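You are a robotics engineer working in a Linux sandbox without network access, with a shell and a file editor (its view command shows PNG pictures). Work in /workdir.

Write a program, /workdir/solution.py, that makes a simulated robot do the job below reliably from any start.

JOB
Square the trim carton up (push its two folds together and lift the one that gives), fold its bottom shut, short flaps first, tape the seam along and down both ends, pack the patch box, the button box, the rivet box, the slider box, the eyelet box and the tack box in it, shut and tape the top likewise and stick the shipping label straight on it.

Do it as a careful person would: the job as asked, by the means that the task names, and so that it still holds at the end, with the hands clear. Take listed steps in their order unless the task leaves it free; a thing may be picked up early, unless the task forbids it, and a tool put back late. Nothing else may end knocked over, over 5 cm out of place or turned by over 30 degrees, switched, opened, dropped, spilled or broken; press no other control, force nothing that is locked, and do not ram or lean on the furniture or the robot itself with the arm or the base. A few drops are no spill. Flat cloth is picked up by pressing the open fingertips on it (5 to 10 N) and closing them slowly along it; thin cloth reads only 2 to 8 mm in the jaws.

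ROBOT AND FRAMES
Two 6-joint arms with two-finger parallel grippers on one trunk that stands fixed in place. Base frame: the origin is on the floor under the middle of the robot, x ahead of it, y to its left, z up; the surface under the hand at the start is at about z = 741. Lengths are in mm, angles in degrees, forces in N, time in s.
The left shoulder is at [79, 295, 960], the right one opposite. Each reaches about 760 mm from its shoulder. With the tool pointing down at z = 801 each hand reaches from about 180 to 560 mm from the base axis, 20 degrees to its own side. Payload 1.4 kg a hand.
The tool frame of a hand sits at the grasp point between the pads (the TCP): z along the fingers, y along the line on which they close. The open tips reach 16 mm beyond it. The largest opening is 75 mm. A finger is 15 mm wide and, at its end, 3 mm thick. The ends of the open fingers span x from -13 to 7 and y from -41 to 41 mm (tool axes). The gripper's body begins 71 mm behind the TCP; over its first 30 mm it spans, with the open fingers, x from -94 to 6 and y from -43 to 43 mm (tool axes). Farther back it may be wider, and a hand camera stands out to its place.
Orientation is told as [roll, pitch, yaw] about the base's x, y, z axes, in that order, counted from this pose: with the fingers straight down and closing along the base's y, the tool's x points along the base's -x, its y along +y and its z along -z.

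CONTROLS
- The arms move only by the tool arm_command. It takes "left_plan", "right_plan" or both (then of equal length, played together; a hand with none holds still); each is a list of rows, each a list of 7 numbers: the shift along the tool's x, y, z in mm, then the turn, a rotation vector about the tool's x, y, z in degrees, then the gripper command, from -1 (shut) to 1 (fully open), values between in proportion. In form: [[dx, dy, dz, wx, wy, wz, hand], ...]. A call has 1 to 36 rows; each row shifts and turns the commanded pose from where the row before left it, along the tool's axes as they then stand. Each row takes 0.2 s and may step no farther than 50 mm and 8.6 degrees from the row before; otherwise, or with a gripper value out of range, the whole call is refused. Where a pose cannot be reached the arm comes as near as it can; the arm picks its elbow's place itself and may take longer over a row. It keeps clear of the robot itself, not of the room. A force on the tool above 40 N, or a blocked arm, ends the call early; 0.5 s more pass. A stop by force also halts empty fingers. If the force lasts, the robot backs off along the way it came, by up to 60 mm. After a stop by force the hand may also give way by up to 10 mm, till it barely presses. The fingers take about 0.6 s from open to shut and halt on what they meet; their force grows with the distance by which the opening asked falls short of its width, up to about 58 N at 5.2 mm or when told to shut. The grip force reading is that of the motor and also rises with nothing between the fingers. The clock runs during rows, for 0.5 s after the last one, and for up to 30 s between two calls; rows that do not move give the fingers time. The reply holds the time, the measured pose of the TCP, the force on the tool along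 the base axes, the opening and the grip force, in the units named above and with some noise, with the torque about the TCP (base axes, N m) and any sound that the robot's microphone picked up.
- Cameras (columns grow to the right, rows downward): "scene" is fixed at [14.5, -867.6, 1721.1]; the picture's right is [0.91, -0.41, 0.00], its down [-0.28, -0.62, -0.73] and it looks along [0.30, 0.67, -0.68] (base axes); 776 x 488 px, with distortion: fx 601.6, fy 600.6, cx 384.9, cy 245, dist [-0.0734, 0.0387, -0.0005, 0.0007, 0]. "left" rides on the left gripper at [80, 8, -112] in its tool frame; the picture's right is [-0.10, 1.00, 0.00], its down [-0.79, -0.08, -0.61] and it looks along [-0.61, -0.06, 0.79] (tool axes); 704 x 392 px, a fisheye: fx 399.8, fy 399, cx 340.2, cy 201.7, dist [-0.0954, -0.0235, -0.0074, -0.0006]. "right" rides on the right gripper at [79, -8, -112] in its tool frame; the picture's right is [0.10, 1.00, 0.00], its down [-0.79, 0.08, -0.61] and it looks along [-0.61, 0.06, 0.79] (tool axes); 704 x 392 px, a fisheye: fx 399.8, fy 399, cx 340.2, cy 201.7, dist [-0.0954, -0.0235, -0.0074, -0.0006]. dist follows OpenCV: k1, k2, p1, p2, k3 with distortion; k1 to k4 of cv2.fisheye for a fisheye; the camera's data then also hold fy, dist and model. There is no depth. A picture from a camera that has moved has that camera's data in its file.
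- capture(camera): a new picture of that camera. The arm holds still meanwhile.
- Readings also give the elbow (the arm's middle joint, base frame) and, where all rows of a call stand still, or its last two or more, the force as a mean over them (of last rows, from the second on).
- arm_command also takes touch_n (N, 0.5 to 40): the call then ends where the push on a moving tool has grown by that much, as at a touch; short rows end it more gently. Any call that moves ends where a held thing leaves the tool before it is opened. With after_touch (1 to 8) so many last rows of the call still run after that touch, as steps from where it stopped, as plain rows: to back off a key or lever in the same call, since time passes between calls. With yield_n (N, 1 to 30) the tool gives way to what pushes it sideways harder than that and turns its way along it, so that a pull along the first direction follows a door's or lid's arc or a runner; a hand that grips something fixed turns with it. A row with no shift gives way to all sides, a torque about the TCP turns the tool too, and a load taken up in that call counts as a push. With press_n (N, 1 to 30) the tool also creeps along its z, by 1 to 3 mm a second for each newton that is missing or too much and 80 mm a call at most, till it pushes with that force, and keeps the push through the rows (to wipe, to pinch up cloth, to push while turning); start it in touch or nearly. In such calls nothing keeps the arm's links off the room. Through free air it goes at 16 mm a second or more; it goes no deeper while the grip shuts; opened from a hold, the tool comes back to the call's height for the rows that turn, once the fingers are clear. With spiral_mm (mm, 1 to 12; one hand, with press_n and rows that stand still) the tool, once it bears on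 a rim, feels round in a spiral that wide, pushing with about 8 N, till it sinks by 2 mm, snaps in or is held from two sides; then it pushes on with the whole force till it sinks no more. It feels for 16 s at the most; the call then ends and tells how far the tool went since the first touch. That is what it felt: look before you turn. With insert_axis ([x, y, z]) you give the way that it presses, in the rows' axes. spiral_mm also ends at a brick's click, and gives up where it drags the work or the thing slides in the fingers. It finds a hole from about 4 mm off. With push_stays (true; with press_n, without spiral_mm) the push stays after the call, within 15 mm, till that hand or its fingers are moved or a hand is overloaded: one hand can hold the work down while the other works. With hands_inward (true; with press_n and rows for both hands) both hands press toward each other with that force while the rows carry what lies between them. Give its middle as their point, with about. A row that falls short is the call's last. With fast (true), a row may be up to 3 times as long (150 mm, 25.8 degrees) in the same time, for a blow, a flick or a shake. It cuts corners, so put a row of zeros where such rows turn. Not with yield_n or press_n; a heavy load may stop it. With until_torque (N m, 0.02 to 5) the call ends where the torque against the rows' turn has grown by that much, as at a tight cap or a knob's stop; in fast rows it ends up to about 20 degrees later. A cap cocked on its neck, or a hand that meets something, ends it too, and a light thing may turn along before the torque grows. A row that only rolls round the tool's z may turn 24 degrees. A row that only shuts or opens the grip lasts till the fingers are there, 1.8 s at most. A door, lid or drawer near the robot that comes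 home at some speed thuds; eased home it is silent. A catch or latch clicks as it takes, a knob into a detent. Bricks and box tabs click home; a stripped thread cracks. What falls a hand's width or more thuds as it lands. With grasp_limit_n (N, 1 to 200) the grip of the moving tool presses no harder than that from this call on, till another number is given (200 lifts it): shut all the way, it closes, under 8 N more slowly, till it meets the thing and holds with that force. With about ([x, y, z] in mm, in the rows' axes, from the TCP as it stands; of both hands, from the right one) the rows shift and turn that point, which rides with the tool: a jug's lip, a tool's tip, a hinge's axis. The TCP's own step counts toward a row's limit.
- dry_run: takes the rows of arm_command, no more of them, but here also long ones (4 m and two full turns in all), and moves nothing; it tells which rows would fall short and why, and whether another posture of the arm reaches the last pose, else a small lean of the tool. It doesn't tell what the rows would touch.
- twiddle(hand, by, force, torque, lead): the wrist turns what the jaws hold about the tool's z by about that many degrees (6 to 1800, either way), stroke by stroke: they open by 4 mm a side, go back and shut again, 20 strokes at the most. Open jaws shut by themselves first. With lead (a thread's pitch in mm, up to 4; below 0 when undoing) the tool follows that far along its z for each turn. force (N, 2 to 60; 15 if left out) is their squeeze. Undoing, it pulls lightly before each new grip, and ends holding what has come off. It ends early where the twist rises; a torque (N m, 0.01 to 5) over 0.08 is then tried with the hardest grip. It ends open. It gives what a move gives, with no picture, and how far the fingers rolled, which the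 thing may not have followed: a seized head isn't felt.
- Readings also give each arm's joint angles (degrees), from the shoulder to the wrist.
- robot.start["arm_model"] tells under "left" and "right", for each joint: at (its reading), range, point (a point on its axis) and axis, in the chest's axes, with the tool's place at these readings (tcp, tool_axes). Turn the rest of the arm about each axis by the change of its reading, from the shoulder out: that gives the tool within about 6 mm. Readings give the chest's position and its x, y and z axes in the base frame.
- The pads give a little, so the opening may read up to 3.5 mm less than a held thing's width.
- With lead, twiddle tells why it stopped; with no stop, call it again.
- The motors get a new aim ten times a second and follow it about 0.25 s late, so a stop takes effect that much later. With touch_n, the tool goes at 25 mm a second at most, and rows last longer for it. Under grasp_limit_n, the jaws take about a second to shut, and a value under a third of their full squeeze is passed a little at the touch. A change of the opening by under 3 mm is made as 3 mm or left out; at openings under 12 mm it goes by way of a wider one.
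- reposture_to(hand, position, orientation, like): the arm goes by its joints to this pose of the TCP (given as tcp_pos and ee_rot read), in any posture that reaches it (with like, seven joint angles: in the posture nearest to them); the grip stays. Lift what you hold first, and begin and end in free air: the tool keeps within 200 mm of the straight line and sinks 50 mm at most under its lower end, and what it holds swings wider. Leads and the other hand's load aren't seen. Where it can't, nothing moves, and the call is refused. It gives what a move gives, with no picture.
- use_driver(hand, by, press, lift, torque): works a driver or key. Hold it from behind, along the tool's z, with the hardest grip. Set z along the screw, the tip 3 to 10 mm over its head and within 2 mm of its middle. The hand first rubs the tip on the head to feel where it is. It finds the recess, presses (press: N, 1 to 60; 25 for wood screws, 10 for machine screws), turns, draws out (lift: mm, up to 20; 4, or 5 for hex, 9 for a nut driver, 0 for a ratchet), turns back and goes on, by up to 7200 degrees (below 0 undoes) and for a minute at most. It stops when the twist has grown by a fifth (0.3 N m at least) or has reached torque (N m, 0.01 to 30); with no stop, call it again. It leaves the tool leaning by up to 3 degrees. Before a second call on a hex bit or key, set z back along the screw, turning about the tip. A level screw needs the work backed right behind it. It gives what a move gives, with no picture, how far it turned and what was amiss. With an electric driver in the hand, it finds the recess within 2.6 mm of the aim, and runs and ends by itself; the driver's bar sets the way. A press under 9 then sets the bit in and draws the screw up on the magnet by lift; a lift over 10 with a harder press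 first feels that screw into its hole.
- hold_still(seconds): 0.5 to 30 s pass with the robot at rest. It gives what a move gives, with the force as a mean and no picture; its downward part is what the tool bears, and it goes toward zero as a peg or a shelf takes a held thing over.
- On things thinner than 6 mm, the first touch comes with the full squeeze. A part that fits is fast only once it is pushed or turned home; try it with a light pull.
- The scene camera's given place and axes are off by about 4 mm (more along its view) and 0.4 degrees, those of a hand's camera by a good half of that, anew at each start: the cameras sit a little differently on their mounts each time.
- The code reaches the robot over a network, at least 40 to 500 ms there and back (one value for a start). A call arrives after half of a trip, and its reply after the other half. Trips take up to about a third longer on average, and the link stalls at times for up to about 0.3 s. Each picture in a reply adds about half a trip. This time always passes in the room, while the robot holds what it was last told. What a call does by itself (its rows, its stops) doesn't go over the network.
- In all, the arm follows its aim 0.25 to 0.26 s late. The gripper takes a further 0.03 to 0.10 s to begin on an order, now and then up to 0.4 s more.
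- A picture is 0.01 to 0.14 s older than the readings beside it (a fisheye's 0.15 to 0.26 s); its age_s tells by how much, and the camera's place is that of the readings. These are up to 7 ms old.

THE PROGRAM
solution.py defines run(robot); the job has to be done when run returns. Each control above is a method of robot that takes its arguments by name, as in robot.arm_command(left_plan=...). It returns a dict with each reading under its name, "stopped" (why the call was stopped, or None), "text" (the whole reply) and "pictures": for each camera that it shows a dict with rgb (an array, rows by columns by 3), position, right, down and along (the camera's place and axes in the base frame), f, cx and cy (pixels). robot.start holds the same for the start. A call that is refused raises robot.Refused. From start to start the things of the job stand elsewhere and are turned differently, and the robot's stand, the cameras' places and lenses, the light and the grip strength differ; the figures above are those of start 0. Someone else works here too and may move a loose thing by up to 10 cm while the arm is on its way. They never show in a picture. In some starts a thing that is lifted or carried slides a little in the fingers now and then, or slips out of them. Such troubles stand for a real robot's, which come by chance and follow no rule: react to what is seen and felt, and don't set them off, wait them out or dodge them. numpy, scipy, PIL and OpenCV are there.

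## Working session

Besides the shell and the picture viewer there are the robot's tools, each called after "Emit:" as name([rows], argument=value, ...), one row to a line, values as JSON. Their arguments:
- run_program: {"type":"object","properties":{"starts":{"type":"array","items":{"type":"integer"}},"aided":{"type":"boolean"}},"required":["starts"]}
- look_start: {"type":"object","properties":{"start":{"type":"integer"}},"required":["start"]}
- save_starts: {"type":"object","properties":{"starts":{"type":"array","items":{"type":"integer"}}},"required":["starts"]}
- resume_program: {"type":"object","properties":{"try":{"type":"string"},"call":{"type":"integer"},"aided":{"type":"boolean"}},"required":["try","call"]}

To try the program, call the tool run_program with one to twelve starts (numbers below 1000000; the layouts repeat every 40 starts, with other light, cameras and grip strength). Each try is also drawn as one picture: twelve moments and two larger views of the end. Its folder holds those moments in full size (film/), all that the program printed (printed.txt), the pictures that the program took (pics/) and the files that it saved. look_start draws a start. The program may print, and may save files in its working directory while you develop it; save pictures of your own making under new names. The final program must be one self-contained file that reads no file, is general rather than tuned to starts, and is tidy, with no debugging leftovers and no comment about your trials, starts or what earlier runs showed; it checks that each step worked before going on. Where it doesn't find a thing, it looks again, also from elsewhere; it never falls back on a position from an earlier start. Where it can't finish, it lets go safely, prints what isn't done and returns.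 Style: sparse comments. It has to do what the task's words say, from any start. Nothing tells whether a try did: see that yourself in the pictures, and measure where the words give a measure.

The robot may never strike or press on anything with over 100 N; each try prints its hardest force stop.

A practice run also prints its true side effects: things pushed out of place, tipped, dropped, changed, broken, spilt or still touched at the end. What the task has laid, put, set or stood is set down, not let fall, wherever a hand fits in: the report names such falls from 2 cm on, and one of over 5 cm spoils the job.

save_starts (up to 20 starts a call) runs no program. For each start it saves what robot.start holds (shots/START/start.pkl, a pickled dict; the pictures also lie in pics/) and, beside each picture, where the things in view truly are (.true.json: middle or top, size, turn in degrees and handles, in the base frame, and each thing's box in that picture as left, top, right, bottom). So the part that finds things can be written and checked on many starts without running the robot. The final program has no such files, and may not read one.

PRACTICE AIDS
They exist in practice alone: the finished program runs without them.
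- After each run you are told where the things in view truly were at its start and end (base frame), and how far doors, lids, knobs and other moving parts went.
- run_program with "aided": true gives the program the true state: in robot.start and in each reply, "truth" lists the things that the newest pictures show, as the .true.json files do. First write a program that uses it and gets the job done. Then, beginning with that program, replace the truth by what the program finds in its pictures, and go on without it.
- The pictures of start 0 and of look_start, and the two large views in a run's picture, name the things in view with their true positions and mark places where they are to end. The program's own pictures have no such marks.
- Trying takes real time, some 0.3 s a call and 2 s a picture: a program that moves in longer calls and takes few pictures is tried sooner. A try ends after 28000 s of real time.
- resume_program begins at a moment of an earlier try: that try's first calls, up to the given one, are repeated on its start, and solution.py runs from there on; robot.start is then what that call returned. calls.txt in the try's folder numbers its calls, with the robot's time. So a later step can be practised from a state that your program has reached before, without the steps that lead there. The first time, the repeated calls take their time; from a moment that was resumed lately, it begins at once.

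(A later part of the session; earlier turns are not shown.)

View /workdir/tmp/m.png

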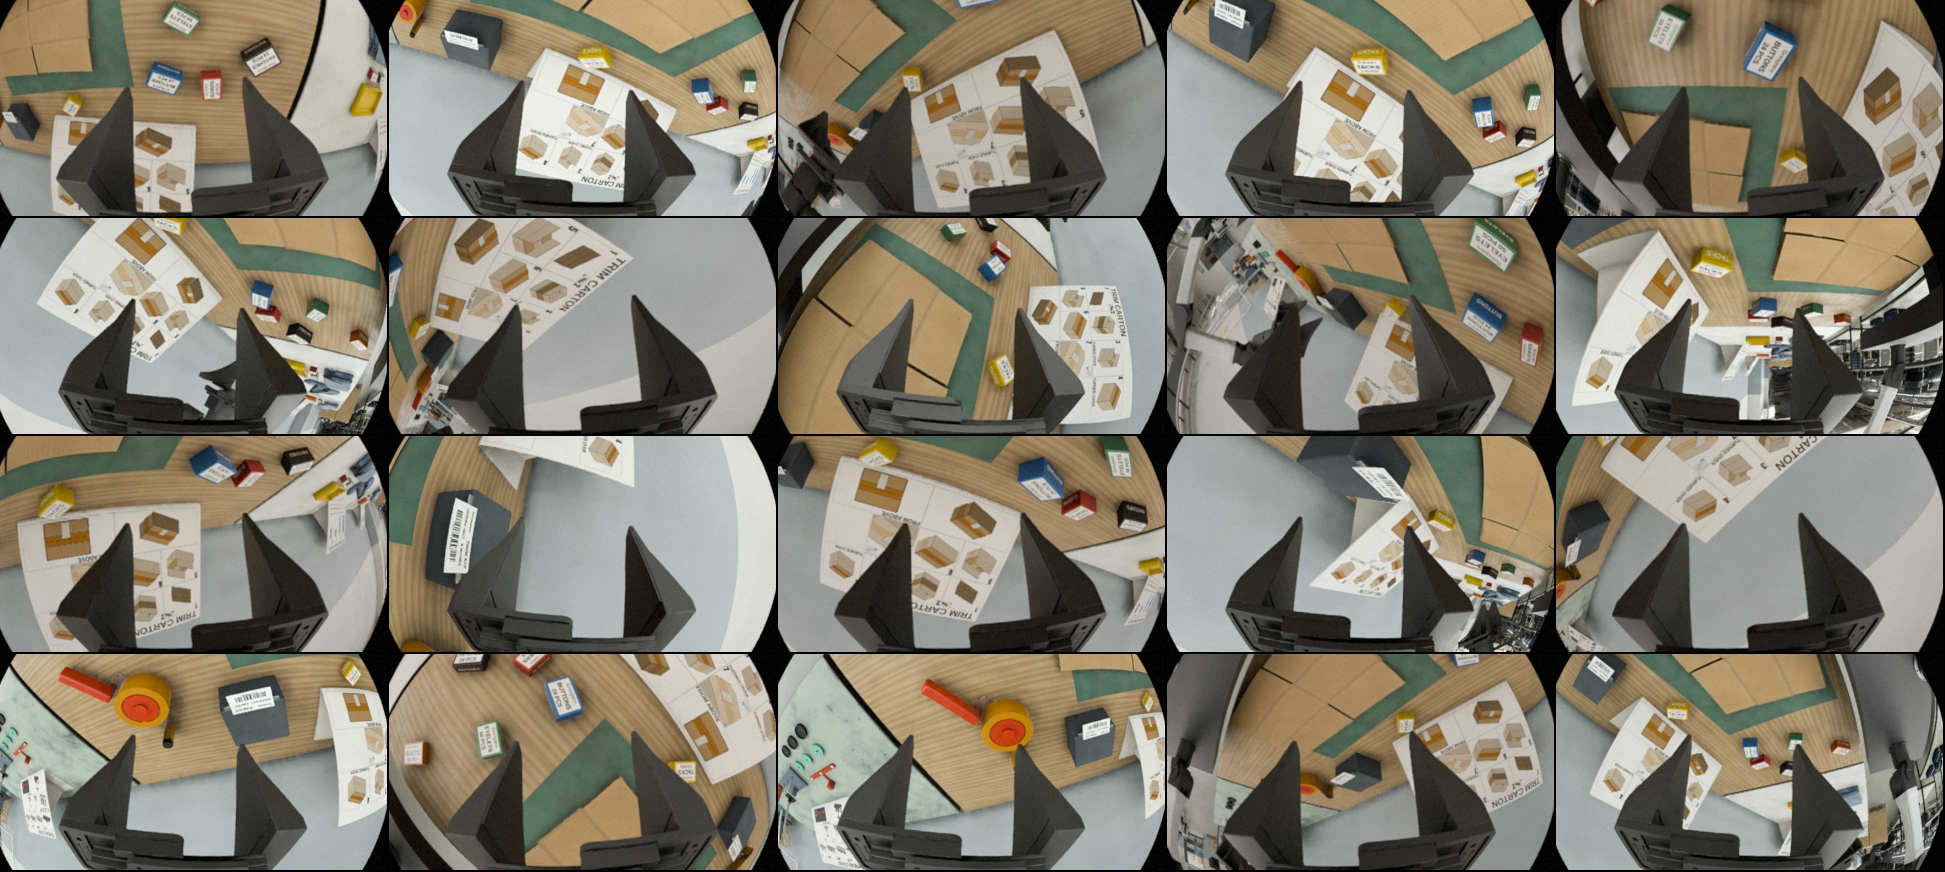

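```bash
cd /workdir; cat >> src/d_see.py <<'E'


def leaflet_shape(foot, R, spacing=20):
    slope = R @ turn(EY, -K["lean"])
    sheet = block(foot + slope[:, 0] * K["ll"] / 2, (K["ll"] / 2, K["lw"] / 2, 0), slope)
    shape = Shape(foot, R, spacing)
    shape.outline(sheet)
    shape.outline(block(sheet[0], sheet[2] - 12, slope), 0.5, "white")
    shape.fill(sheet, "wood", -0.2, 3)
    return shape


def find_leaflet(views):
    """Blocks that cover the leaflet, which stands at the back of the table."""
    shifts = np.array([(x, y, 0) for x in range(540, 830, 9) for y in range(-260, 260, 12)], float)
    shape = locate([leaflet_shape(V(0, 0, TABLE), np.eye(3), 40)], views[::2] + views[-1:], shifts, np.arange(-20, 21, 5), 4, (5, 2.5))
    return leaflet_shape(shape.centre, shape.R).settled(views, (2, 1))[1]


class Table:
    """Where the wooden table ends; its edges run along the robot's axes."""

    def __init__(self, views):
        spots = level_grid(TABLE)
        x, y = spots[:, 0, 0], spots[0, :, 1]
        wood, seen = (painted(views, paint, spots) for paint in ("wood", "any"))
        wood = wood - 0.4 * seen
        along, across = np.cumsum(wood[(x > 300) & (x < 640)].mean(0)), np.cumsum(wood[:, (y > -560) & (y < 420)].mean(1))
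        self.near, self.left, self.right = x[across[x < 400].argmin()] + 3, y[y > 300][along[y > 300].argmax()], y[along[y < -400].argmin()] + 3

    def under(self, points, beyond=0):
        return (points[..., 0] > self.near - beyond) & (points[..., 1] < self.left + beyond) & (points[..., 1] > self.right - beyond)

    def holds(self, points):
        return bool(self.under(points, -8).all())


def find_flat_carton(views):
    near = sorted(views, key=lambda view: -len([p for p in square(150, 75) + V(420, -50, TABLE) if showing([view], p)]))[:6]
    flat = Carton(V(0, 0, 0), lying(0), 2).rested((420, -50), lying(0))
    shape = locate([carton_shape(flat, 25)], near, square(200, 8), np.arange(-45, 46, 4), 8, (3, 2))
    shape = carton_shape(carton_of(shape)).settled(views, (1.5, 0.7))[1]
    return carton_of(shape) if sure(shape, views, 0.1, -0.2) else None
E
sed -i 's/hc=(-60,0,0), hh=(65,11,15), hub=(63,29,26), r1=37, r2=54, lz=0, fc=(-57,0,-38), fh=(55,55,36)/hc=(-60,0,1), hh=(66,11.5,12), hub=(61,27.5,26), r1=35.5, r2=52.5, lz=-2.5, fc=(-62,0,-40), fh=(57,57,34), lean=60, ll=330, lw=400/' src/d_see.py
cd tmp; cat > c4.py <<'E'
from lib import *
from v5 import overlay
_,vs,_=load(surveys()[int(sys.argv[1])])
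x=V(*map(float,sys.argv[2].split(',')))
def make(x):
    K.update(lean=x[3],ll=x[4],lw=x[5]); return leaflet_shape(V(x[0],x[1],TABLE),rz(x[2]))
rng=np.random.default_rng(0); 
for lev,n,sp in ((0,1500,1),(1,400,.2)):
    b=make(x).scores(vs,lev).max()
    for i in range(n):
        y=x+rng.normal(size=6)*V(5,8,2,4,15,15)*sp*rng.choice([.3,1,2.5])*(rng.random(6)<.5); c=make(y).scores(vs,lev).max()
        if c>b: x,b=y,c
    print(x,b)
save('m.png',[overlay(v,make(x),.8) for v in vs[::3][:8]],4)
E
export OMP_NUM_THREADS=1 OPENBLAS_NUM_THREADS=1;  python3 c4.py 0 685,-30,0,60,330,400 & python3 c4.py 1 660,70,3,60,330,400; wait
```

```text
[651.9 105.1  -6.2  58.2 355.  422.8] 556.0617085278012
[652.9 104.3  -6.   58.9 354.  421.8] 563.8290496705907
[689.5  -0.2  -0.4  56.4 311.  420.6] 611.6985080647108
[691.   -0.5  -0.   57.1 310.  422.2] 621.7992559505634
```

View /workdir/tmp/m.png

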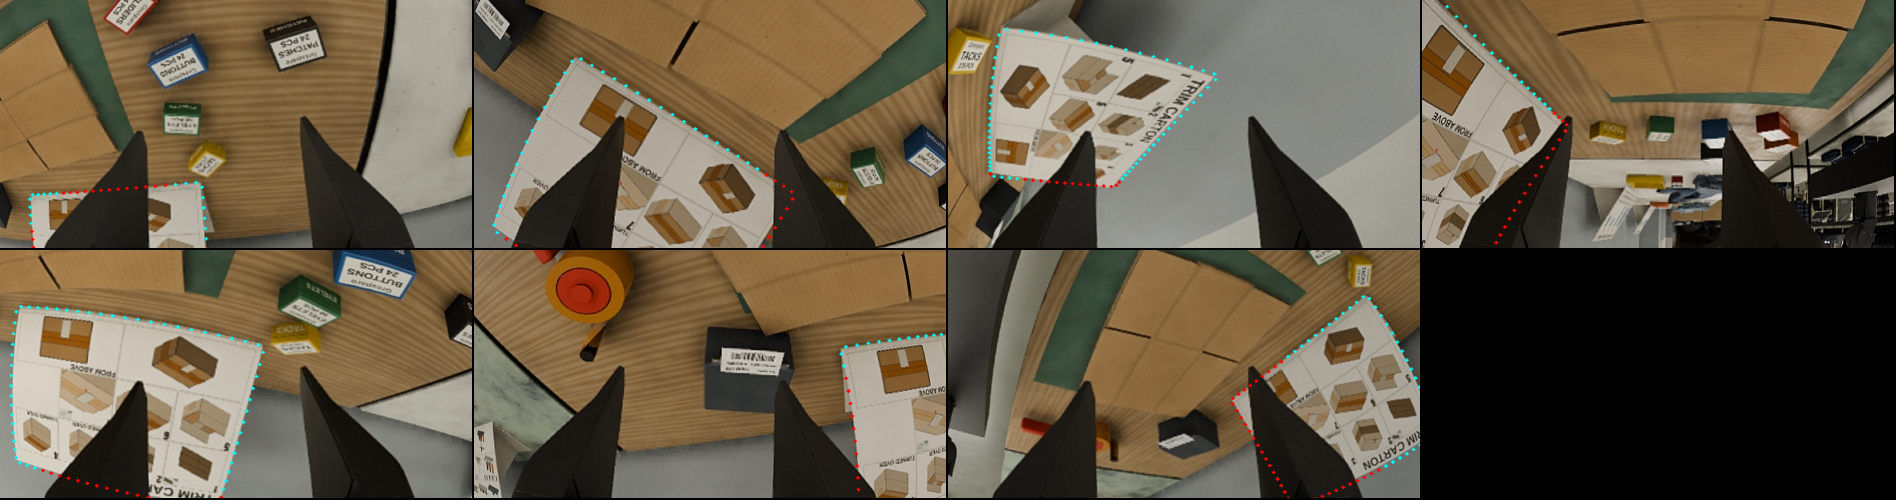

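```bash
cd /workdir; cat > tmp/e.py <<'E'
from ed import *
f='src/d_see.py'
between(f,'def leaflet_shape','class Table','''def leaflet_shape(foot, R, lean=58, length=330, spacing=20):
    slope = R @ turn(EY, -lean)
    sheet = block(foot + slope[:, 0] * length / 2, (length / 2, 211, 0), slope)
    shape = Shape(foot, R, spacing, source=sheet)
    shape.outline(sheet)
    shape.outline(block(sheet[0], sheet[2] - 12, slope), 0.5, "white")
    shape.fill(sheet, "wood", -0.2, 3)
    return shape


def find_leaflet(views):
    """A block that covers the leaflet, which leans back at the rear of the table."""
    shifts = np.array([(x, y, 0) for x in range(540, 830, 9) for y in range(-260, 260, 12)], float)
    shape = locate([leaflet_shape(V(0, 0, TABLE), np.eye(3), spacing=40)], views[::2] + views[-1:], shifts, np.arange(-20, 21, 5), 4, (5, 2.5))
    shape = best(leaflet_shape(shape.centre, shape.R, lean, length).settled(views[-8:], (3,)) for lean in range(46, 75, 4) for length in range(270, 420, 20))
    centre, slope, half = leaflet_shape(shape.centre, shape.R, math.degrees(math.asin(shape.source[1][2, 0])), 2 * shape.source[2][0]).source
    note("leaflet", I(shape.centre), heading(shape.R[:, 0]), math.degrees(math.asin(slope[2, 0])), 2 * half[0], shape.support(views))
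    return block(centre - slope[:, 2] * 70, half + V(15, 5, 73), slope)


''')
E
cd tmp; python3 e.py; cat > ts.py <<'E'
import lib
from lib import *
import time, multiprocessing as mp
cv2.setNumThreads(1)
_d=open('/workdir/devlib.py').read(); exec(_d[_d.index('LAYOUT = '):_d.index('class TrueTable')])
def one(sf):
    s,f=sf; _,vs,_=load(f); T=seen(vs); out=[]; N=[]
    lib.note=lambda *a: N.append(' '.join(str(np.round(x,1)) if not isinstance(x,str) else x for x in a).replace('support','').strip())
    def last(): return N.pop() if N else ''
    t0=time.time(); tb=Table(vs); out.append('%d: table near %d left %d (%d) right %d  t %.0f'%(s,tb.near,tb.left,LAYOUT['edge'][s%20],tb.right,time.time()-t0)); t0=time.time()
    W=sys.argv[1]
    if 'p' in W: find_leaflet(vs); out.append('  %s (%d) t %.0f'%(last(),LAYOUT['foot'][s%20],time.time()-t0)); t0=time.time()
    if 'c' in W:
        C=find_flat_carton(vs); K_=C and true_carton(T,C); out.append('  carton %s %s t %.0f'%(C and 'at %s %.0f e %s %.1f'%(I(C.centre[:2]),C.yaw,I(C.centre-K_.centre),C.yaw-K_.yaw),last(),time.time()-t0)); t0=time.time()
    if 'l' in W:
        L=find_label(vs,tb); t=T['shipping label']; out.append('  label %s %s t %.0f'%(L and 'e %s %.1f'%(I(L[0]-t['centre']),wrap(heading(L[1][:,0])-t['yaw']-90,180)),last(),time.time()-t0)); t0=time.time()
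    if 'g' in W:
        G=find_gun(vs,tb); t=T['red tape gun']; out.append('  gun %s %s t %.0f'%(G and 'e %s %.1f'%(I(G[0]-t['handles'][0]-rz(t['yaw'])@EX*65),wrap(heading(G[1][:,0])-t['yaw'])),last(),time.time()-t0)); t0=time.time()
    if 'b' in W:
        o=''
        for n in BOXES:
            B=find_box(vs,n,tb,False); t=T.get(n); o+=' %s %s %s|'%(n[:3],B and t and '%s %.0f'%(I((B[0]-t['centre'])[:2]),wrap(heading(B[1][:,0])-t['yaw'],180)),last().replace('.','').replace('  ',' '))
        out.append(' '+o+' t %.0f'%(time.time()-t0))
    return '\n'.join(out)
if __name__=='__main__':
    S=[x for x in surveys().items() if len(sys.argv)<3 or str(x[0]) in sys.argv[2].split(',')]
    print('\n'.join(mp.Pool(2).map(one,S,1)))
E
export OMP_NUM_THREADS=1 OPENBLAS_NUM_THREADS=1; time python3 ts.py pclgb
```

```text
multiprocessing.pool.RemoteTraceback: 
"""
Traceback (most recent call last):
  File "/workdir/tmp/ts.py", line 18, in one
    G=find_gun(vs,tb); t=T['red tape gun']; out.append('  gun %s %s t %.0f'%(G and 'e %s %.1f'%(I(G[0]-t['handles'][0]-rz(t['yaw'])@EX*65),wrap(heading(G[1][:,0])-t['yaw'])),last(),time.time()-t0)); t0=time.time()
                         ~^^^^^^^^^^^^^^^^
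KeyError: 'red tape gun'
"""

The above exception was the direct cause of the following exception:

Traceback (most recent call last):
  File "/workdir/tmp/ts.py", line 27, in <module>
    print('\n'.join(mp.Pool(2).map(one,S,1)))
                    ~~~~~~~~~~~~~~^^^^^^^^^
KeyError: 'red tape gun'

real	1m50.518s
user	3m25.078s
sys	0m1.592s
```

```bash
cd /workdir/tmp; sed -i "s/t=T\['red tape gun'\]; out.append('  gun %s %s t %.0f'%(G and 'e/t=T.get('red tape gun'); out.append('  gun %s %s t %.0f'%(G and t and 'e/" ts.py; export OMP_NUM_THREADS=1 OPENBLAS_NUM_THREADS=1; time python3 ts.py pclgb
```

```text
0: table near 338 left 505 (560) right -752  t 3
  leaflet 690,-2,741 0.2 58.0 310.0 [0.4 0.9 8.9] (685) t 1
  carton at 475,-134 6 e 0,2,-1 0.5 [ 31.   0. 598.] t 3
  label e 5,3,0 -4.3 [ 35.  72. 416.] t 2
  gun e 3,1,0 2.0 [ 38.  66. 163.] t 1
  pat 216,-747 -34 [ 13 60 355]| but -1,0 -0 [ 25 23 328]| riv -2,0 1 [ 28 24 217]| sli 11,-734 45 [ 14 32 149]| eye -2,1 -2 [ 20 29 376]| tac -4,2 -2 [ 21 45 353]| t 3
1: table near 193 left 560 (677) right -437  t 3
  leaflet 650,105,741 -6.2 58.0 310.0 [0.4 0.9 8.4] (660) t 1
  carton at 333,-103 -7 e 0,1,-1 0.2 [ 32.   0. 341.] t 3
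  label e 3,2,0 0.3 [ 38.  92. 441.] t 3
  gun e 0,7,0 0.6 [ 22.  15. 233.] t 2
  pat None [ 5 48 369]| but -1,0 2 [ 24 18 362]| riv None [ 13  8 216]| sli -2,0 1 [ 31 44 352]| eye 0,0 -1 [ 27 21 358]| tac None [ 0 19 343]| t 3
2: table near 333 left 550 (569) right -492  t 2
  leaflet 721,95,741 -2.5 54.0 310.0 [0.4 0.9 8.7] (730) t 1
  carton at 460,-62 5 e 0,0,-1 0.3 [ 34.  -0. 604.] t 3
  label e 3,0,0 0.6 [ 38.  93. 404.] t 3
  gun e 0,3,0 1.4 [ 22.  46. 274.] t 1
  pat -1,0 1 [ 27 44 355]| but 1,-1 -1 [ 26 36 357]| riv None [ 4 -14 269]| sli -3,0 1 [ 29 60 323]| eye -4,2 2 [ 20 30 375]| tac -1,0 -1 [ 23 40 276]| t 3
3: table near 328 left 455 (472) right -592  t 3
  leaflet 700,-134,741 9.9 54.0 310.0 [0.3 0.8 9.1] (680) t 1
  carton at 465,-166 3 e -1,0,-1 0.2 [ 36.   0. 526.] t 3
  label e -5,7,0 -1.4 [ 40.  69. 400.] t 2
  gun e 1,2,0 1.8 [ 31.  57. 221.] t 1
  pat None [ 1 53 333]| but None [ 26 -4 353]| riv -1,0 1 [ 21 40 337]| sli 0,0 -0 [ 29 65 342]| eye -2,0 1 [ 22 33 346]| tac -4,1 -3 [ 16 17 286]| t 3
4: table near 223 left 410 (425) right -687  t 3
  leaflet 686,-116,741 3.8 58.0 310.0 [0.4 0.8 9.2] (660) t 1
  carton at 388,-240 3 e 1,1,-1 0.2 [ 39.  -0. 341.] t 3
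  label e 0,3,0 0.8 [ 39.  71. 231.] t 3
  gun e 1,5,0 -0.1 [ 22.  25. 136.] t 1
  pat None [ -3 60 323]| but None [ 33  4 371]| riv 2,1 0 [ 31 29 181]| sli None [ 4 24 323]| eye -5,2 1 [ 25 40 304]| tac -1,0 -0 [ 26 21 371]| t 3
5: table near 333 left 380 (655) right -492  t 3
  leaflet 766,167,741 0.0 54.0 310.0 [0.4 0.9 8. ] (770) t 1
  carton at 469,-15 2 e 0,-1,-1 0.3 [ 32.   0. 661.] t 3
  label e 2,0,0 -0.6 [ 39.  94. 419.] t 3
  gun e 1,0,0 1.0 [ 29.  68. 211.] t 1
  pat None [ 4 52 342]| but None | riv None [ 9 -4 240]| sli -1,-3 13 [ 23 50 326]| eye -4,-4 2 [ 30 27 303]| tac None [ 6 19 357]| t 3
6: table near 223 left 455 (533) right -587  t 3
  leaflet 660,-116,741 4.5 58.0 310.0 [0.5 0.9 9.9] (690) t 1
  carton at 429,-164 -23 e 0,-2,-1 0.2 [ 29.   0. 463.] t 3
  label e 2,-5,0 1.7 [ 32.  85. 320.] t 3
  gun e -3,0,0 0.2 [ 25.  55. 244.] t 1
  pat None [ -1 59 333]| but 1,-1 -3 [ 24 43 342]| riv None [ 7  2 306]| sli 0,-1 3 [ 26 26 279]| eye -4,-2 -0 [ 25 30 285]| tac -5,1 1 [ 14 26 370]| t 3
7: table near 223 left 505 (518) right -402  t 2
  leaflet 689,88,741 -1.2 58.0 310.0 [0.4 0.9 8.7] (690) t 1
  carton at 402,-119 -2 e 0,0,-1 0.3 [ 35.   0. 426.] t 3
  label e 2,0,0 0.7 [ 37.  87. 354.] t 3
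  gun None [ -6.   7. 221.] t 2
  pat -4,1 3 [ 23 31 367]| but -1,-1 13 [ 13 19 263]| riv -5,0 3 [ 13 22 369]| sli -3,0 1 [ 23 49 282]| eye -6,0 -1 [ 19 25 362]| tac 0,0 2 [ 22 11 243]| t 3
8: table near 193 left 505 (504) right -482  t 2
  leaflet 653,-50,741 6.4 58.0 310.0 [0.5 0.9 9.2] (630) t 1
  carton at 334,-139 4 e 1,1,-1 0.1 [ 34.   0. 329.] t 3
  label e 1,-3,0 1.8 [ 31.  83. 250.] t 2
  gun None [ -0.  27. 267.] t 2
  pat None [ 0 48 322]| but 1,2 10 [ 18 34 243]| riv -1,0 3 [ 27 28 335]| sli 0,-2 -1 [ 30 38 324]| eye None [ 3  4 321]| tac -2,-2 -2 [ 28 49 317]| t 3
9: table near 223 left 550 (598) right -527  t 3
  leaflet 638,37,741 -6.1 54.0 310.0 [0.4 0.9 9. ] (640) t 1
  carton at 347,-97 -14 e -1,0,-1 0.2 [ 31.  -0. 399.] t 3
  label e -3,3,0 -0.4 [ 41.  87. 411.] t 3
  gun e 0,1,0 1.3 [ 28.  62. 189.] t 1
  pat 95,-794 -75 [ 11 56 347]| but 1,0 -4 [ 25 19 278]| riv -1,-1 1 [ 25 48 330]| sli 0,0 1 [ 34 60 274]| eye -1,1 5 [ 23 19 288]| tac -6,-1 -2 [ 13 33 355]| t 3
10: table near 308 left 505 (562) right -547  t 2
  leaflet 692,-42,741 3.9 58.0 310.0 [0.4 0.9 9.6] (700) t 1
  carton at 442,-116 -9 e 1,0,-1 0.3 [ 31.   0. 517.] t 3
  label e 3,1,0 -0.8 [ 35.  84. 350.] t 3
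  gun e -1,3,0 1.5 [ 25.  72. 177.] t 1
  pat None [ 1 60 386]| but None [ 1  7 357]| riv -3,0 2 [ 26 38 299]| sli -2,0 1 [ 24 29 381]| eye 0,-2 -1 [ 32 21 343]| tac -1,1 -0 [ 21 33 367]| t 4
12: table near 328 left 450 (457) right -607  t 2
  leaflet 675,-104,741 -1.7 58.0 310.0 [0.4 0.9 9.4] (675) t 1
  carton at 471,-170 7 e 1,-2,-1 0.2 [ 31.  -0. 563.] t 3
  label e 2,-5,0 -0.3 [ 37.  87. 298.] t 2
  gun None [ 29.  49. 213.] t 1
  pat None [ -2 57 288]| but 0,-5 1 [ 25 26 343]| riv 1,-2 5 [ 31 37 247]| sli 0,-2 1 [ 20 41 276]| eye -2,-3 2 [ 28 30 377]| tac -2,-1 3 [ 18 31 358]| t 3
13: table near 273 left 600 (612) right -442  t 2
  leaflet 750,30,741 2.3 54.0 310.0 [0.4 0.8 9.5] (745) t 1
  carton at 428,-37 7 e 0,0,-1 -0.0 [ 35.   0. 544.] t 3
  label e 0,1,0 -0.4 [ 43.  93. 352.] t 2
  gun e -2,2,0 2.8 [ 24.  31. 171.] t 1
  pat None [ 7 46 333]| but None [ 10 18 358]| riv -6,0 0 [ 19 12 325]| sli 1,-1 -2 [ 37 35 206]| eye -6,-12 20 [ 21 20 371]| tac -7,-7 7 [ 23 16 320]| t 3
14: table near 193 left 460 (497) right -582  t 2
  leaflet 632,-74,741 -3.6 58.0 310.0 [0.4 0.9 9.3] (615) t 1
  carton at 335,-168 12 e 0,2,-1 0.1 [ 30.   0. 282.] t 3
  label e 4,1,0 -0.3 [ 35.  92. 150.] t 2
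  gun e 2,2,0 1.8 [ 24.  40. 230.] t 1
  pat -3,0 1 [ 26 29 356]| but None [ 8 14 369]| riv -2,0 2 [ 25 46 347]| sli -1,-1 4 [ 25 31 257]| eye None [ 3 22 371]| tac None [ 5 -2 333]| t 3
18: table near 183 left 550 (587) right -477  t 2
  leaflet 646,40,741 -0.7 54.0 310.0 [0.3 0.9 9.2] (655) t 1
  carton at 317,-45 3 e 0,-3,-1 0.4 [ 24.   0. 334.] t 3
  label e 3,0,0 1.8 [ 34.  89. 368.] t 2
  gun e 2,2,0 1.5 [ 27.  55. 249.] t 2
  pat None [ -2 44 336]| but -3,-1 -1 [ 30 21 234]| riv -3,-2 1 [ 27 47 340]| sli -2,0 0 [ 28 15 317]| eye -5,-2 -0 [ 28 40 331]| tac -6,1 -1 [ 12 32 396]| t 3
real	1m52.532s
user	3m27.634s
sys	0m1.928s
```

```bash
cd /workdir/tmp; cat > p4.py <<'E'
from lib import *
ims=[]
for s in map(int,sys.argv[1:]):
    _,vs,_=load(surveys()[s]); T=seen(vs)
    def pm(p,z): return painted(vs,p,level_grid(z))[::-1,::-1]*255
    ims.append(np.dstack([pm('wood',741),pm('green',741),pm('white',741)+pm('grey',741)]))
    ims.append(np.dstack([pm('red',757),pm('green',757),pm('blue',757)])*1.5)
    ims.append(np.dstack([pm('orange',757),pm('yellow',757),pm('black',757)])*1.5)
    for im in ims[-2:]:
        for n in BOXES:
            c=T[n]['centre']; cv2.circle(im,(int((800-c[1])/5),int((900-c[0])/5)),10,(90,90,90))
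save('m.png',[cv2.resize(np.ascontiguousarray(i),None,fx=1.8,fy=1.8) for i in ims],3)
E
python3 p4.py 0 1 5 14
```

```text
(no output)
```

View /workdir/tmp/m.png

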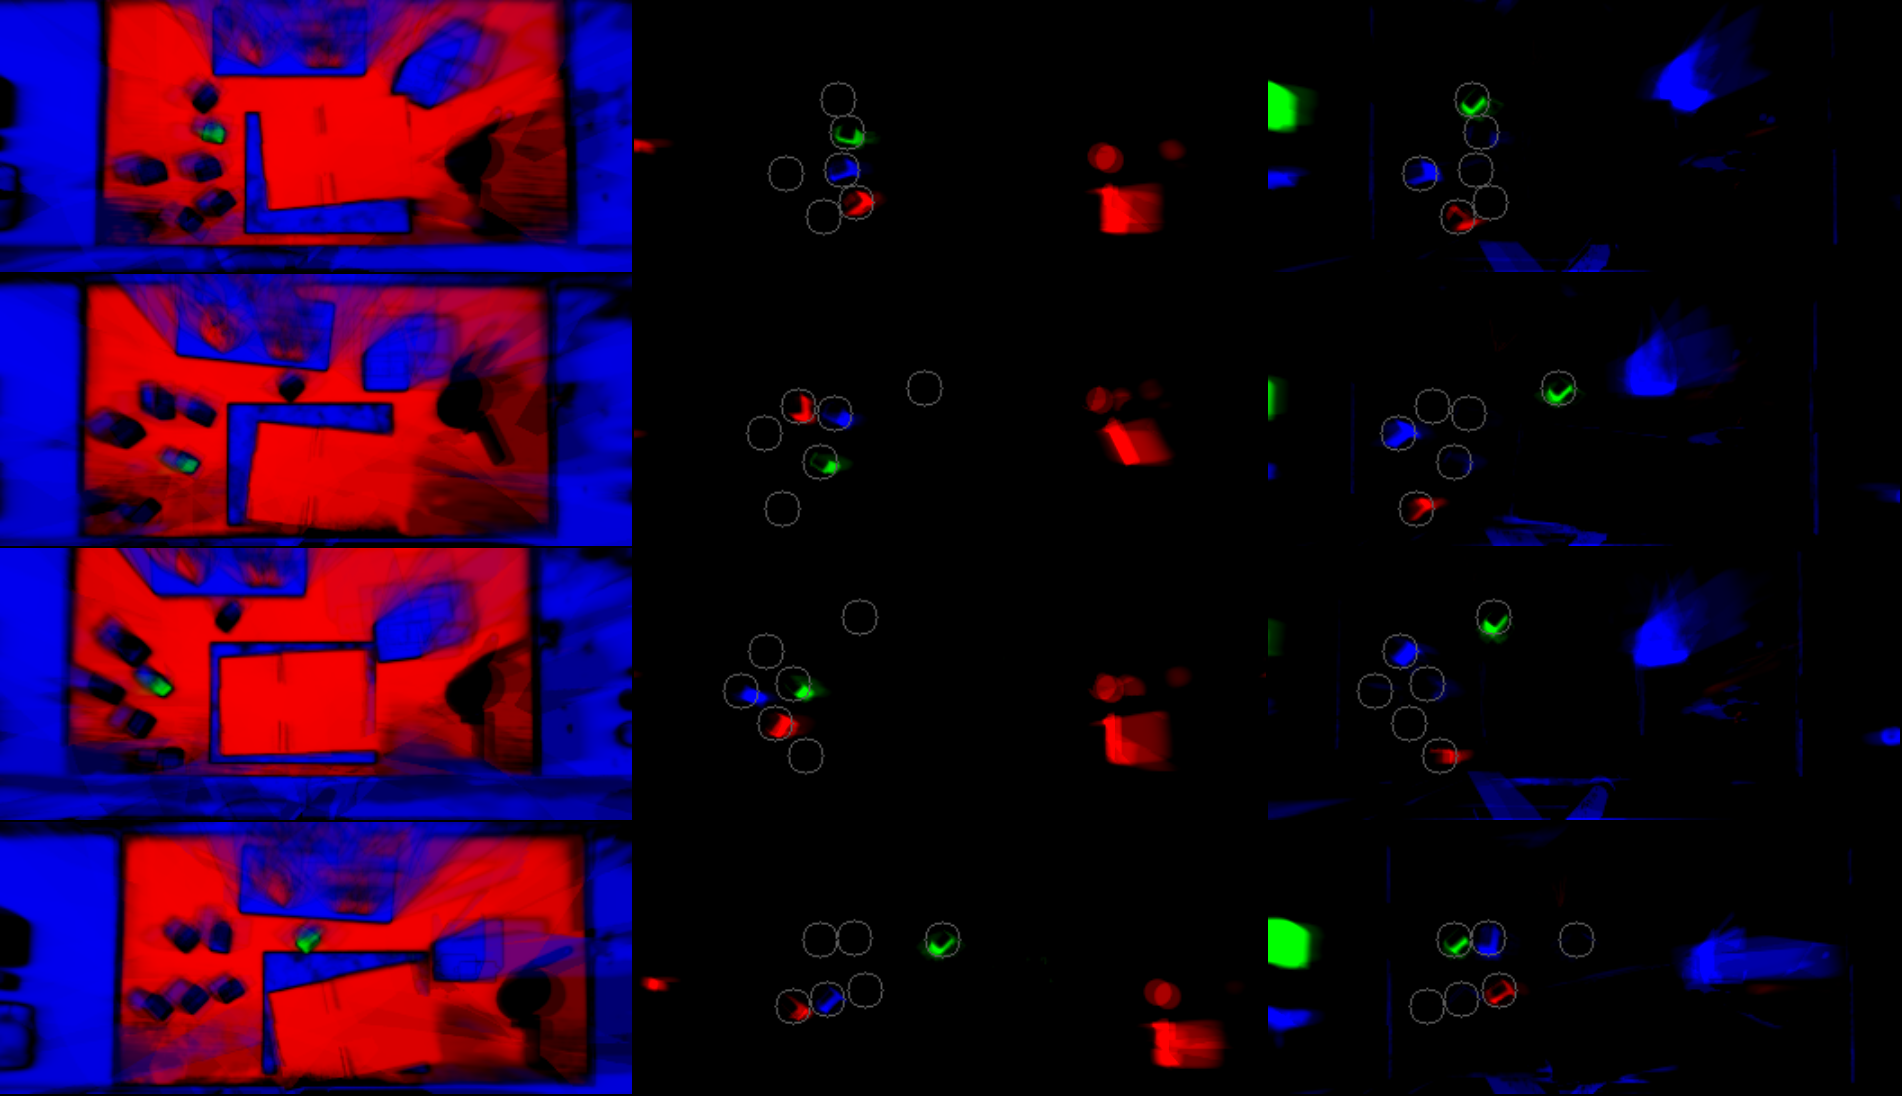

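```bash
cd /workdir; cat > tmp/e.py <<'E'
from ed import *
f='src/d_see.py'
between(f,'        edge, angle, weights = rows','    def scores','''        edge, angle, weights = rows[:, 6] < 0, np.arctan2(dv, du), rows[:, 7].copy()
        # Points that crowd in the picture, as on edges that fall on each other, count as one.
        places = np.column_stack([uv / K["kde"], np.cos(2 * angle) * 2 * edge, np.sin(2 * angle) * 2 * edge])
        for layer in np.unique(rows[:, 6]):
            alike = rows[:, 6] == layer
            weights[alike] /= np.maximum(1 - cdist(places[alike], places[alike]), 0).sum(1)
        return rows[:, :3], np.where(edge, np.round(angle / math.pi * BINS) % BINS, rows[:, 6]), weights

''')
between(f,'def painted','def level_grid','''def painted(views, paint, spots):
    """At each of a grid of spots, roughly the share of the pictures that show a paint there; steep views count most."""
    found, seen = 0, 0.05
    for view in views:
        local = np.float32((spots - view.p) @ view.R)
        weight = (view.p[2] - spots[..., 2]) ** 2 / (local * local).sum(-1)
        found += weight * np.maximum(evidence(view, 0, local, LAYER[paint]), 0)
        seen += weight * evidence(view, 0, local, LAYER["any"])
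    return np.float32(found / seen)


''')
between(f,'def leaflet_shape','def find_flat_carton','''def find_leaflet(views):
    """A block that covers the leaflet, which leans back at the rear of the table."""
    foot, slope, half = V(0, 0, TABLE), turn(EY, -56.5), V(155, 211, 0)
    sheet, shape = block(foot + slope[:, 0] * half[0], half, slope), Shape(foot, np.eye(3), 30)
    shape.outline(sheet)
    shape.outline(block(sheet[0], half - 12, slope), 0.5, "white")
    shape.fill(sheet, "wood", -0.2, 2)
    shifts = np.array([(x, y, 0) for x in range(540, 830, 9) for y in range(-260, 260, 12)], float)
    shape = locate([shape], views[::2], shifts, np.arange(-20, 21, 5), 4, (5, 2.5, 1.5))
    note("leaflet", I(shape.centre), heading(shape.R[:, 0]))
    return block(shape.centre + shape.R @ slope @ V(half[0], 0, -70), half + V(10, 4, 73), shape.R @ slope) if sure(shape, views, 0.1, 0.4) else None


class Table:
    """Where the wooden table ends; its edges run along the robot's axes."""

    def __init__(self, views):
        spots = level_grid(TABLE)
        x, y = spots[:, 0, 0], spots[0, :, 1]
        wood = painted(views, "wood", spots) - painted(views, "white", spots) - 0.15
        along, across = np.cumsum(wood[(x > 330) & (x < 760)].mean(0)), np.cumsum(wood[:, (y > -560) & (y < 420)].mean(1))
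        self.near, self.left, self.right = x[across[x < 400].argmin()] + 3, y[y > 300][along[y > 300].argmax()] + 2, y[along[y < -400].argmin()] + 3

    def under(self, points, beyond=0):
        return (points[..., 0] > self.near - beyond) & (points[..., 1] < self.left + beyond) & (points[..., 1] > self.right - beyond)

    def holds(self, points):
        return bool(self.under(points, -8).all())


''')
sub(f,'''blobs(views, "red", GUN_HEIGHT + 26, 75, table)''','''blobs(views, "tape", GUN_HEIGHT + 10, 130, table, 3)''')
sub(f,'''locate(shapes, near, square(16, 4), (0,), 4)''','''locate(shapes, near, square(45, 5), (0,), 6, (4, 2.5, 1.5))''')
s=open('/workdir/'+f).read().replace('fits.append((score / len(near) ** 0.5, (shape, near)))','fits.append((V(1, 0.3, 0) @ shape.support(near), (shape, near)))'); open('/workdir/'+f,'w').write(s)
E
cd tmp; python3 e.py; sed -i "s/out.append('  %s (%d) t %.0f'%(last(),/out.append('  %s (%d) t %.0f'%(last()+last(),/; s/return '\\\\n'.join(out)/return ' '.join(out[:-1])+'\\\\n'+out[-1]/; s/ t %.0f'/%.0s'/g" ts.py; export OMP_NUM_THREADS=1 OPENBLAS_NUM_THREADS=1; time python3 ts.py plgb
```

```text
0: table near 223 left 512 (560) right -772    [ 46.  89. 898.]leaflet 690,-1,741 0.0 (685)   label e 1,3,0 -1.1 [ 41.  82. 418.]   gun e 3,2,0 1.3 [ 35.  79. 203.]
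  pat -2,-1 2 [ 33 27 314]| but -1,0 -0 [ 26 35 366]| riv -2,0 1 [ 28 29 217]| sli -52,-734 40 [ 18 17 140]| eye -2,1 -2 [ 21 36 376]| tac -4,2 0 [ 22 51 360]|
1: table near 178 left 567 (677) right -722    [ 40.  89. 840.]leaflet 652,105,741 -6.3 (660)   label e 3,2,0 0.1 [ 39.  97. 397.]   gun e 1,5,0 0.9 [ 26.  71. 277.]
  pat None [ 5 47 369]| but -1,0 -0 [ 25 35 363]| riv None [ 16 -8 182]| sli -3,0 1 [ 31 50 352]| eye 0,0 -0 [ 27 40 357]| tac -3,-2 1 [ 17 38 386]|
2: table near 273 left 562 (569) right -722    [ 46.  90. 861.]leaflet 724,96,741 -2.5 (730)   label e 2,1,0 -0.1 [ 39.  94. 405.]   gun e -1,3,0 0.7 [ 22.  64. 274.]
  pat -1,0 1 [ 27 51 355]| but -1,-1 0 [ 27 36 353]| riv None [ 5 -5 269]| sli -3,0 1 [ 30 66 323]| eye -4,2 2 [ 25 41 372]| tac 0,0 -0 [ 24 41 304]|
3: table near 268 left 467 (472) right -822    [ 39.  83. 909.]leaflet 698,-132,741 10.6 (680)   label e -4,5,0 -1.8 [ 39.  76. 405.]   gun e 0,2,0 1.7 [ 29.  76. 263.]
  pat None [ 4 49 327]| but None [ 26  6 353]| riv -1,0 0 [ 22 41 336]| sli 0,0 0 [ 29 67 341]| eye -2,1 -1 [ 23 41 349]| tac None [ 1 -8 292]|
4: table near 223 left 417 (425) right -872    [ 41.  81. 934.]leaflet 686,-115,741 3.3 (660)   label e 0,1,0 1.3 [ 40.  82. 231.]   gun e 1,2,0 1.4 [ 28.  60. 210.]
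  pat -8,-8 -89 [ 16 25 294]| but 0,1 1 [ 33 24 375]| riv 1,-1 4 [ 28 24 180]| sli None [ 3 15 371]| eye -5,2 1 [ 25 45 301]| tac -1,0 1 [ 26 27 366]|
5: table near 328 left 607 (655) right -677    [ 47.  91. 790.]leaflet 770,167,741 0.0 (770)   label e 2,0,0 -0.5 [ 39.  95. 420.]   gun e 1,0,0 0.6 [ 32.  87. 205.]
  pat -8,-13 -2 [ 35 16 348]| but -2,-6 -1 [ 36 17 346]| riv 0,-2 2 [ 29 25 240]| sli -1,-3 1 [ 32 66 350]| eye -2,-4 2 [ 33 36 299]| tac None [ 8 22 361]|
6: table near 223 left 462 (533) right -827    [  42.   86. 1001.]leaflet 660,-118,741 3.7 (690)   label e 2,-4,0 1.0 [ 35.  88. 322.]   gun e -3,0,0 0.1 [ 27.  83. 257.]
  pat -1,0 0 [ 27 32 349]| but 0,-1 -1 [ 27 39 309]| riv 0,0 -0 [ 25 51 342]| sli 1,3 -2 [ 28 29 244]| eye -3,-2 0 [ 25 36 301]| tac -5,2 2 [ 14 22 370]|
7: table near 223 left 512 (518) right -777    [ 41.  91. 874.]leaflet 688,90,741 -1.3 (690)   label e 2,1,0 -0.3 [ 37.  88. 356.]   gun e 1,2,0 0.9 [ 27.  76. 291.]
  pat -4,0 2 [ 23 34 369]| but 1,0 13 [ 14 14 262]| riv -4,2 0 [ 14 31 355]| sli -3,0 0 [ 22 55 237]| eye -5,-2 -3 [ 19 30 362]| tac 1,0 0 [ 21 33 243]|
8: table near 178 left 512 (504) right -777    [ 39.  88. 940.]leaflet 652,-49,741 5.6 (630)   label e 0,-2,0 0.3 [ 35.  89. 273.]   gun e 1,1,0 1.0 [ 30.  81. 277.]
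  pat None [ 3 51 33]| but 1,2 10 [ 18 27 244]| riv -2,-1 3 [ 27 37 335]| sli 0,-1 -1 [ 31 45 324]| eye None [ 12  5 325]| tac -2,-1 -2 [ 28 54 319]|
9: table near 198 left 562 (598) right -722    [ 37.  91. 888.]leaflet 640,40,741 -6.7 (640)   label e -2,2,0 -0.1 [ 41.  88. 411.]   gun e -1,1,0 0.7 [ 29.  85. 189.]
  pat -2,-4 3 [ 36 23 333]| but -1,0 -0 [ 29 16 226]| riv -2,-2 1 [ 26 47 353]| sli 0,0 1 [ 34 63 274]| eye -1,1 5 [ 23 15 325]| tac -6,-1 -1 [ 13 37 355]|
10: table near 223 left 512 (562) right -772    [ 43.  84. 976.]leaflet 694,-40,741 2.7 (700)   label e 3,1,0 -0.8 [ 36.  89. 350.]   gun e -1,3,0 1.0 [ 24.  75. 229.]
  pat 0,-1 9 [ 18 17 255]| but None [ 1  9 357]| riv -3,0 1 [ 27 41 359]| sli -2,0 0 [ 24 41 381]| eye 0,-1 0 [ 33 23 343]| tac -1,1 -0 [ 21 45 367]|
12: table near 223 left 462 (457) right -832    [ 40.  86. 952.]leaflet 675,-106,741 -2.3 (675)   label e 2,-3,0 -0.9 [ 37.  89. 299.]   gun None [ 34.  84. 192.]
  pat 0,-2 -1 [ 25 29 366]| but 1,-2 1 [ 30 32 349]| riv 2,-2 2 [ 33 42 255]| sli 0,-2 -2 [ 21 47 277]| eye -2,-3 1 [ 28 36 381]| tac -2,-1 -1 [ 19 37 355]|
13: table near 268 left 612 (612) right -677    [ 40.  85. 945.]leaflet 750,30,741 3.1 (745)   label e 0,1,0 -0.4 [ 43.  92. 352.]   gun e -2,1,0 0.6 [ 32.  67. 210.]
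  pat 0,-1 0 [ 31 43 349]| but None [ -1  5 352]| riv -5,1 0 [ 18 13 325]| sli 1,-1 -2 [ 37 46 207]| eye -5,-10 22 [ 20 14 366]| tac -6,-6 4 [ 25 16 316]|
14: table near 178 left 467 (497) right -827    [ 42.  88. 934.]leaflet 632,-72,741 -4.4 (615)   label e 4,1,0 -0.0 [ 35.  95. 149.]   gun e 3,2,0 1.7 [ 24.  77. 230.]
  pat -2,0 1 [ 27 33 356]| but -1,-1 0 [ 28 36 346]| riv -1,1 1 [ 24 49 347]| sli -1,-1 2 [ 26 43 258]| eye None [ 3 25 374]| tac -2,0 1 [ 22 38 337]|
18: table near 173 left 562 (587) right -722    [ 41.  91. 910.]leaflet 646,40,741 0.0 (655)   label e 3,2,0 0.3 [ 36.  90. 369.]   gun e 3,3,0 1.0 [ 28.  81. 249.]
  pat -5,-1 3 [ 19 32 343]| but -3,-1 -1 [ 30 26 234]| riv -2,-1 1 [ 27 56 338]| sli 64,-975 -65 [ 20 18 170]| eye -5,-2 -0 [ 28 48 329]| tac -6,0 -0 [ 13 36 360]|
real	1m39.875s
user	3m3.857s
sys	0m2.308s
```

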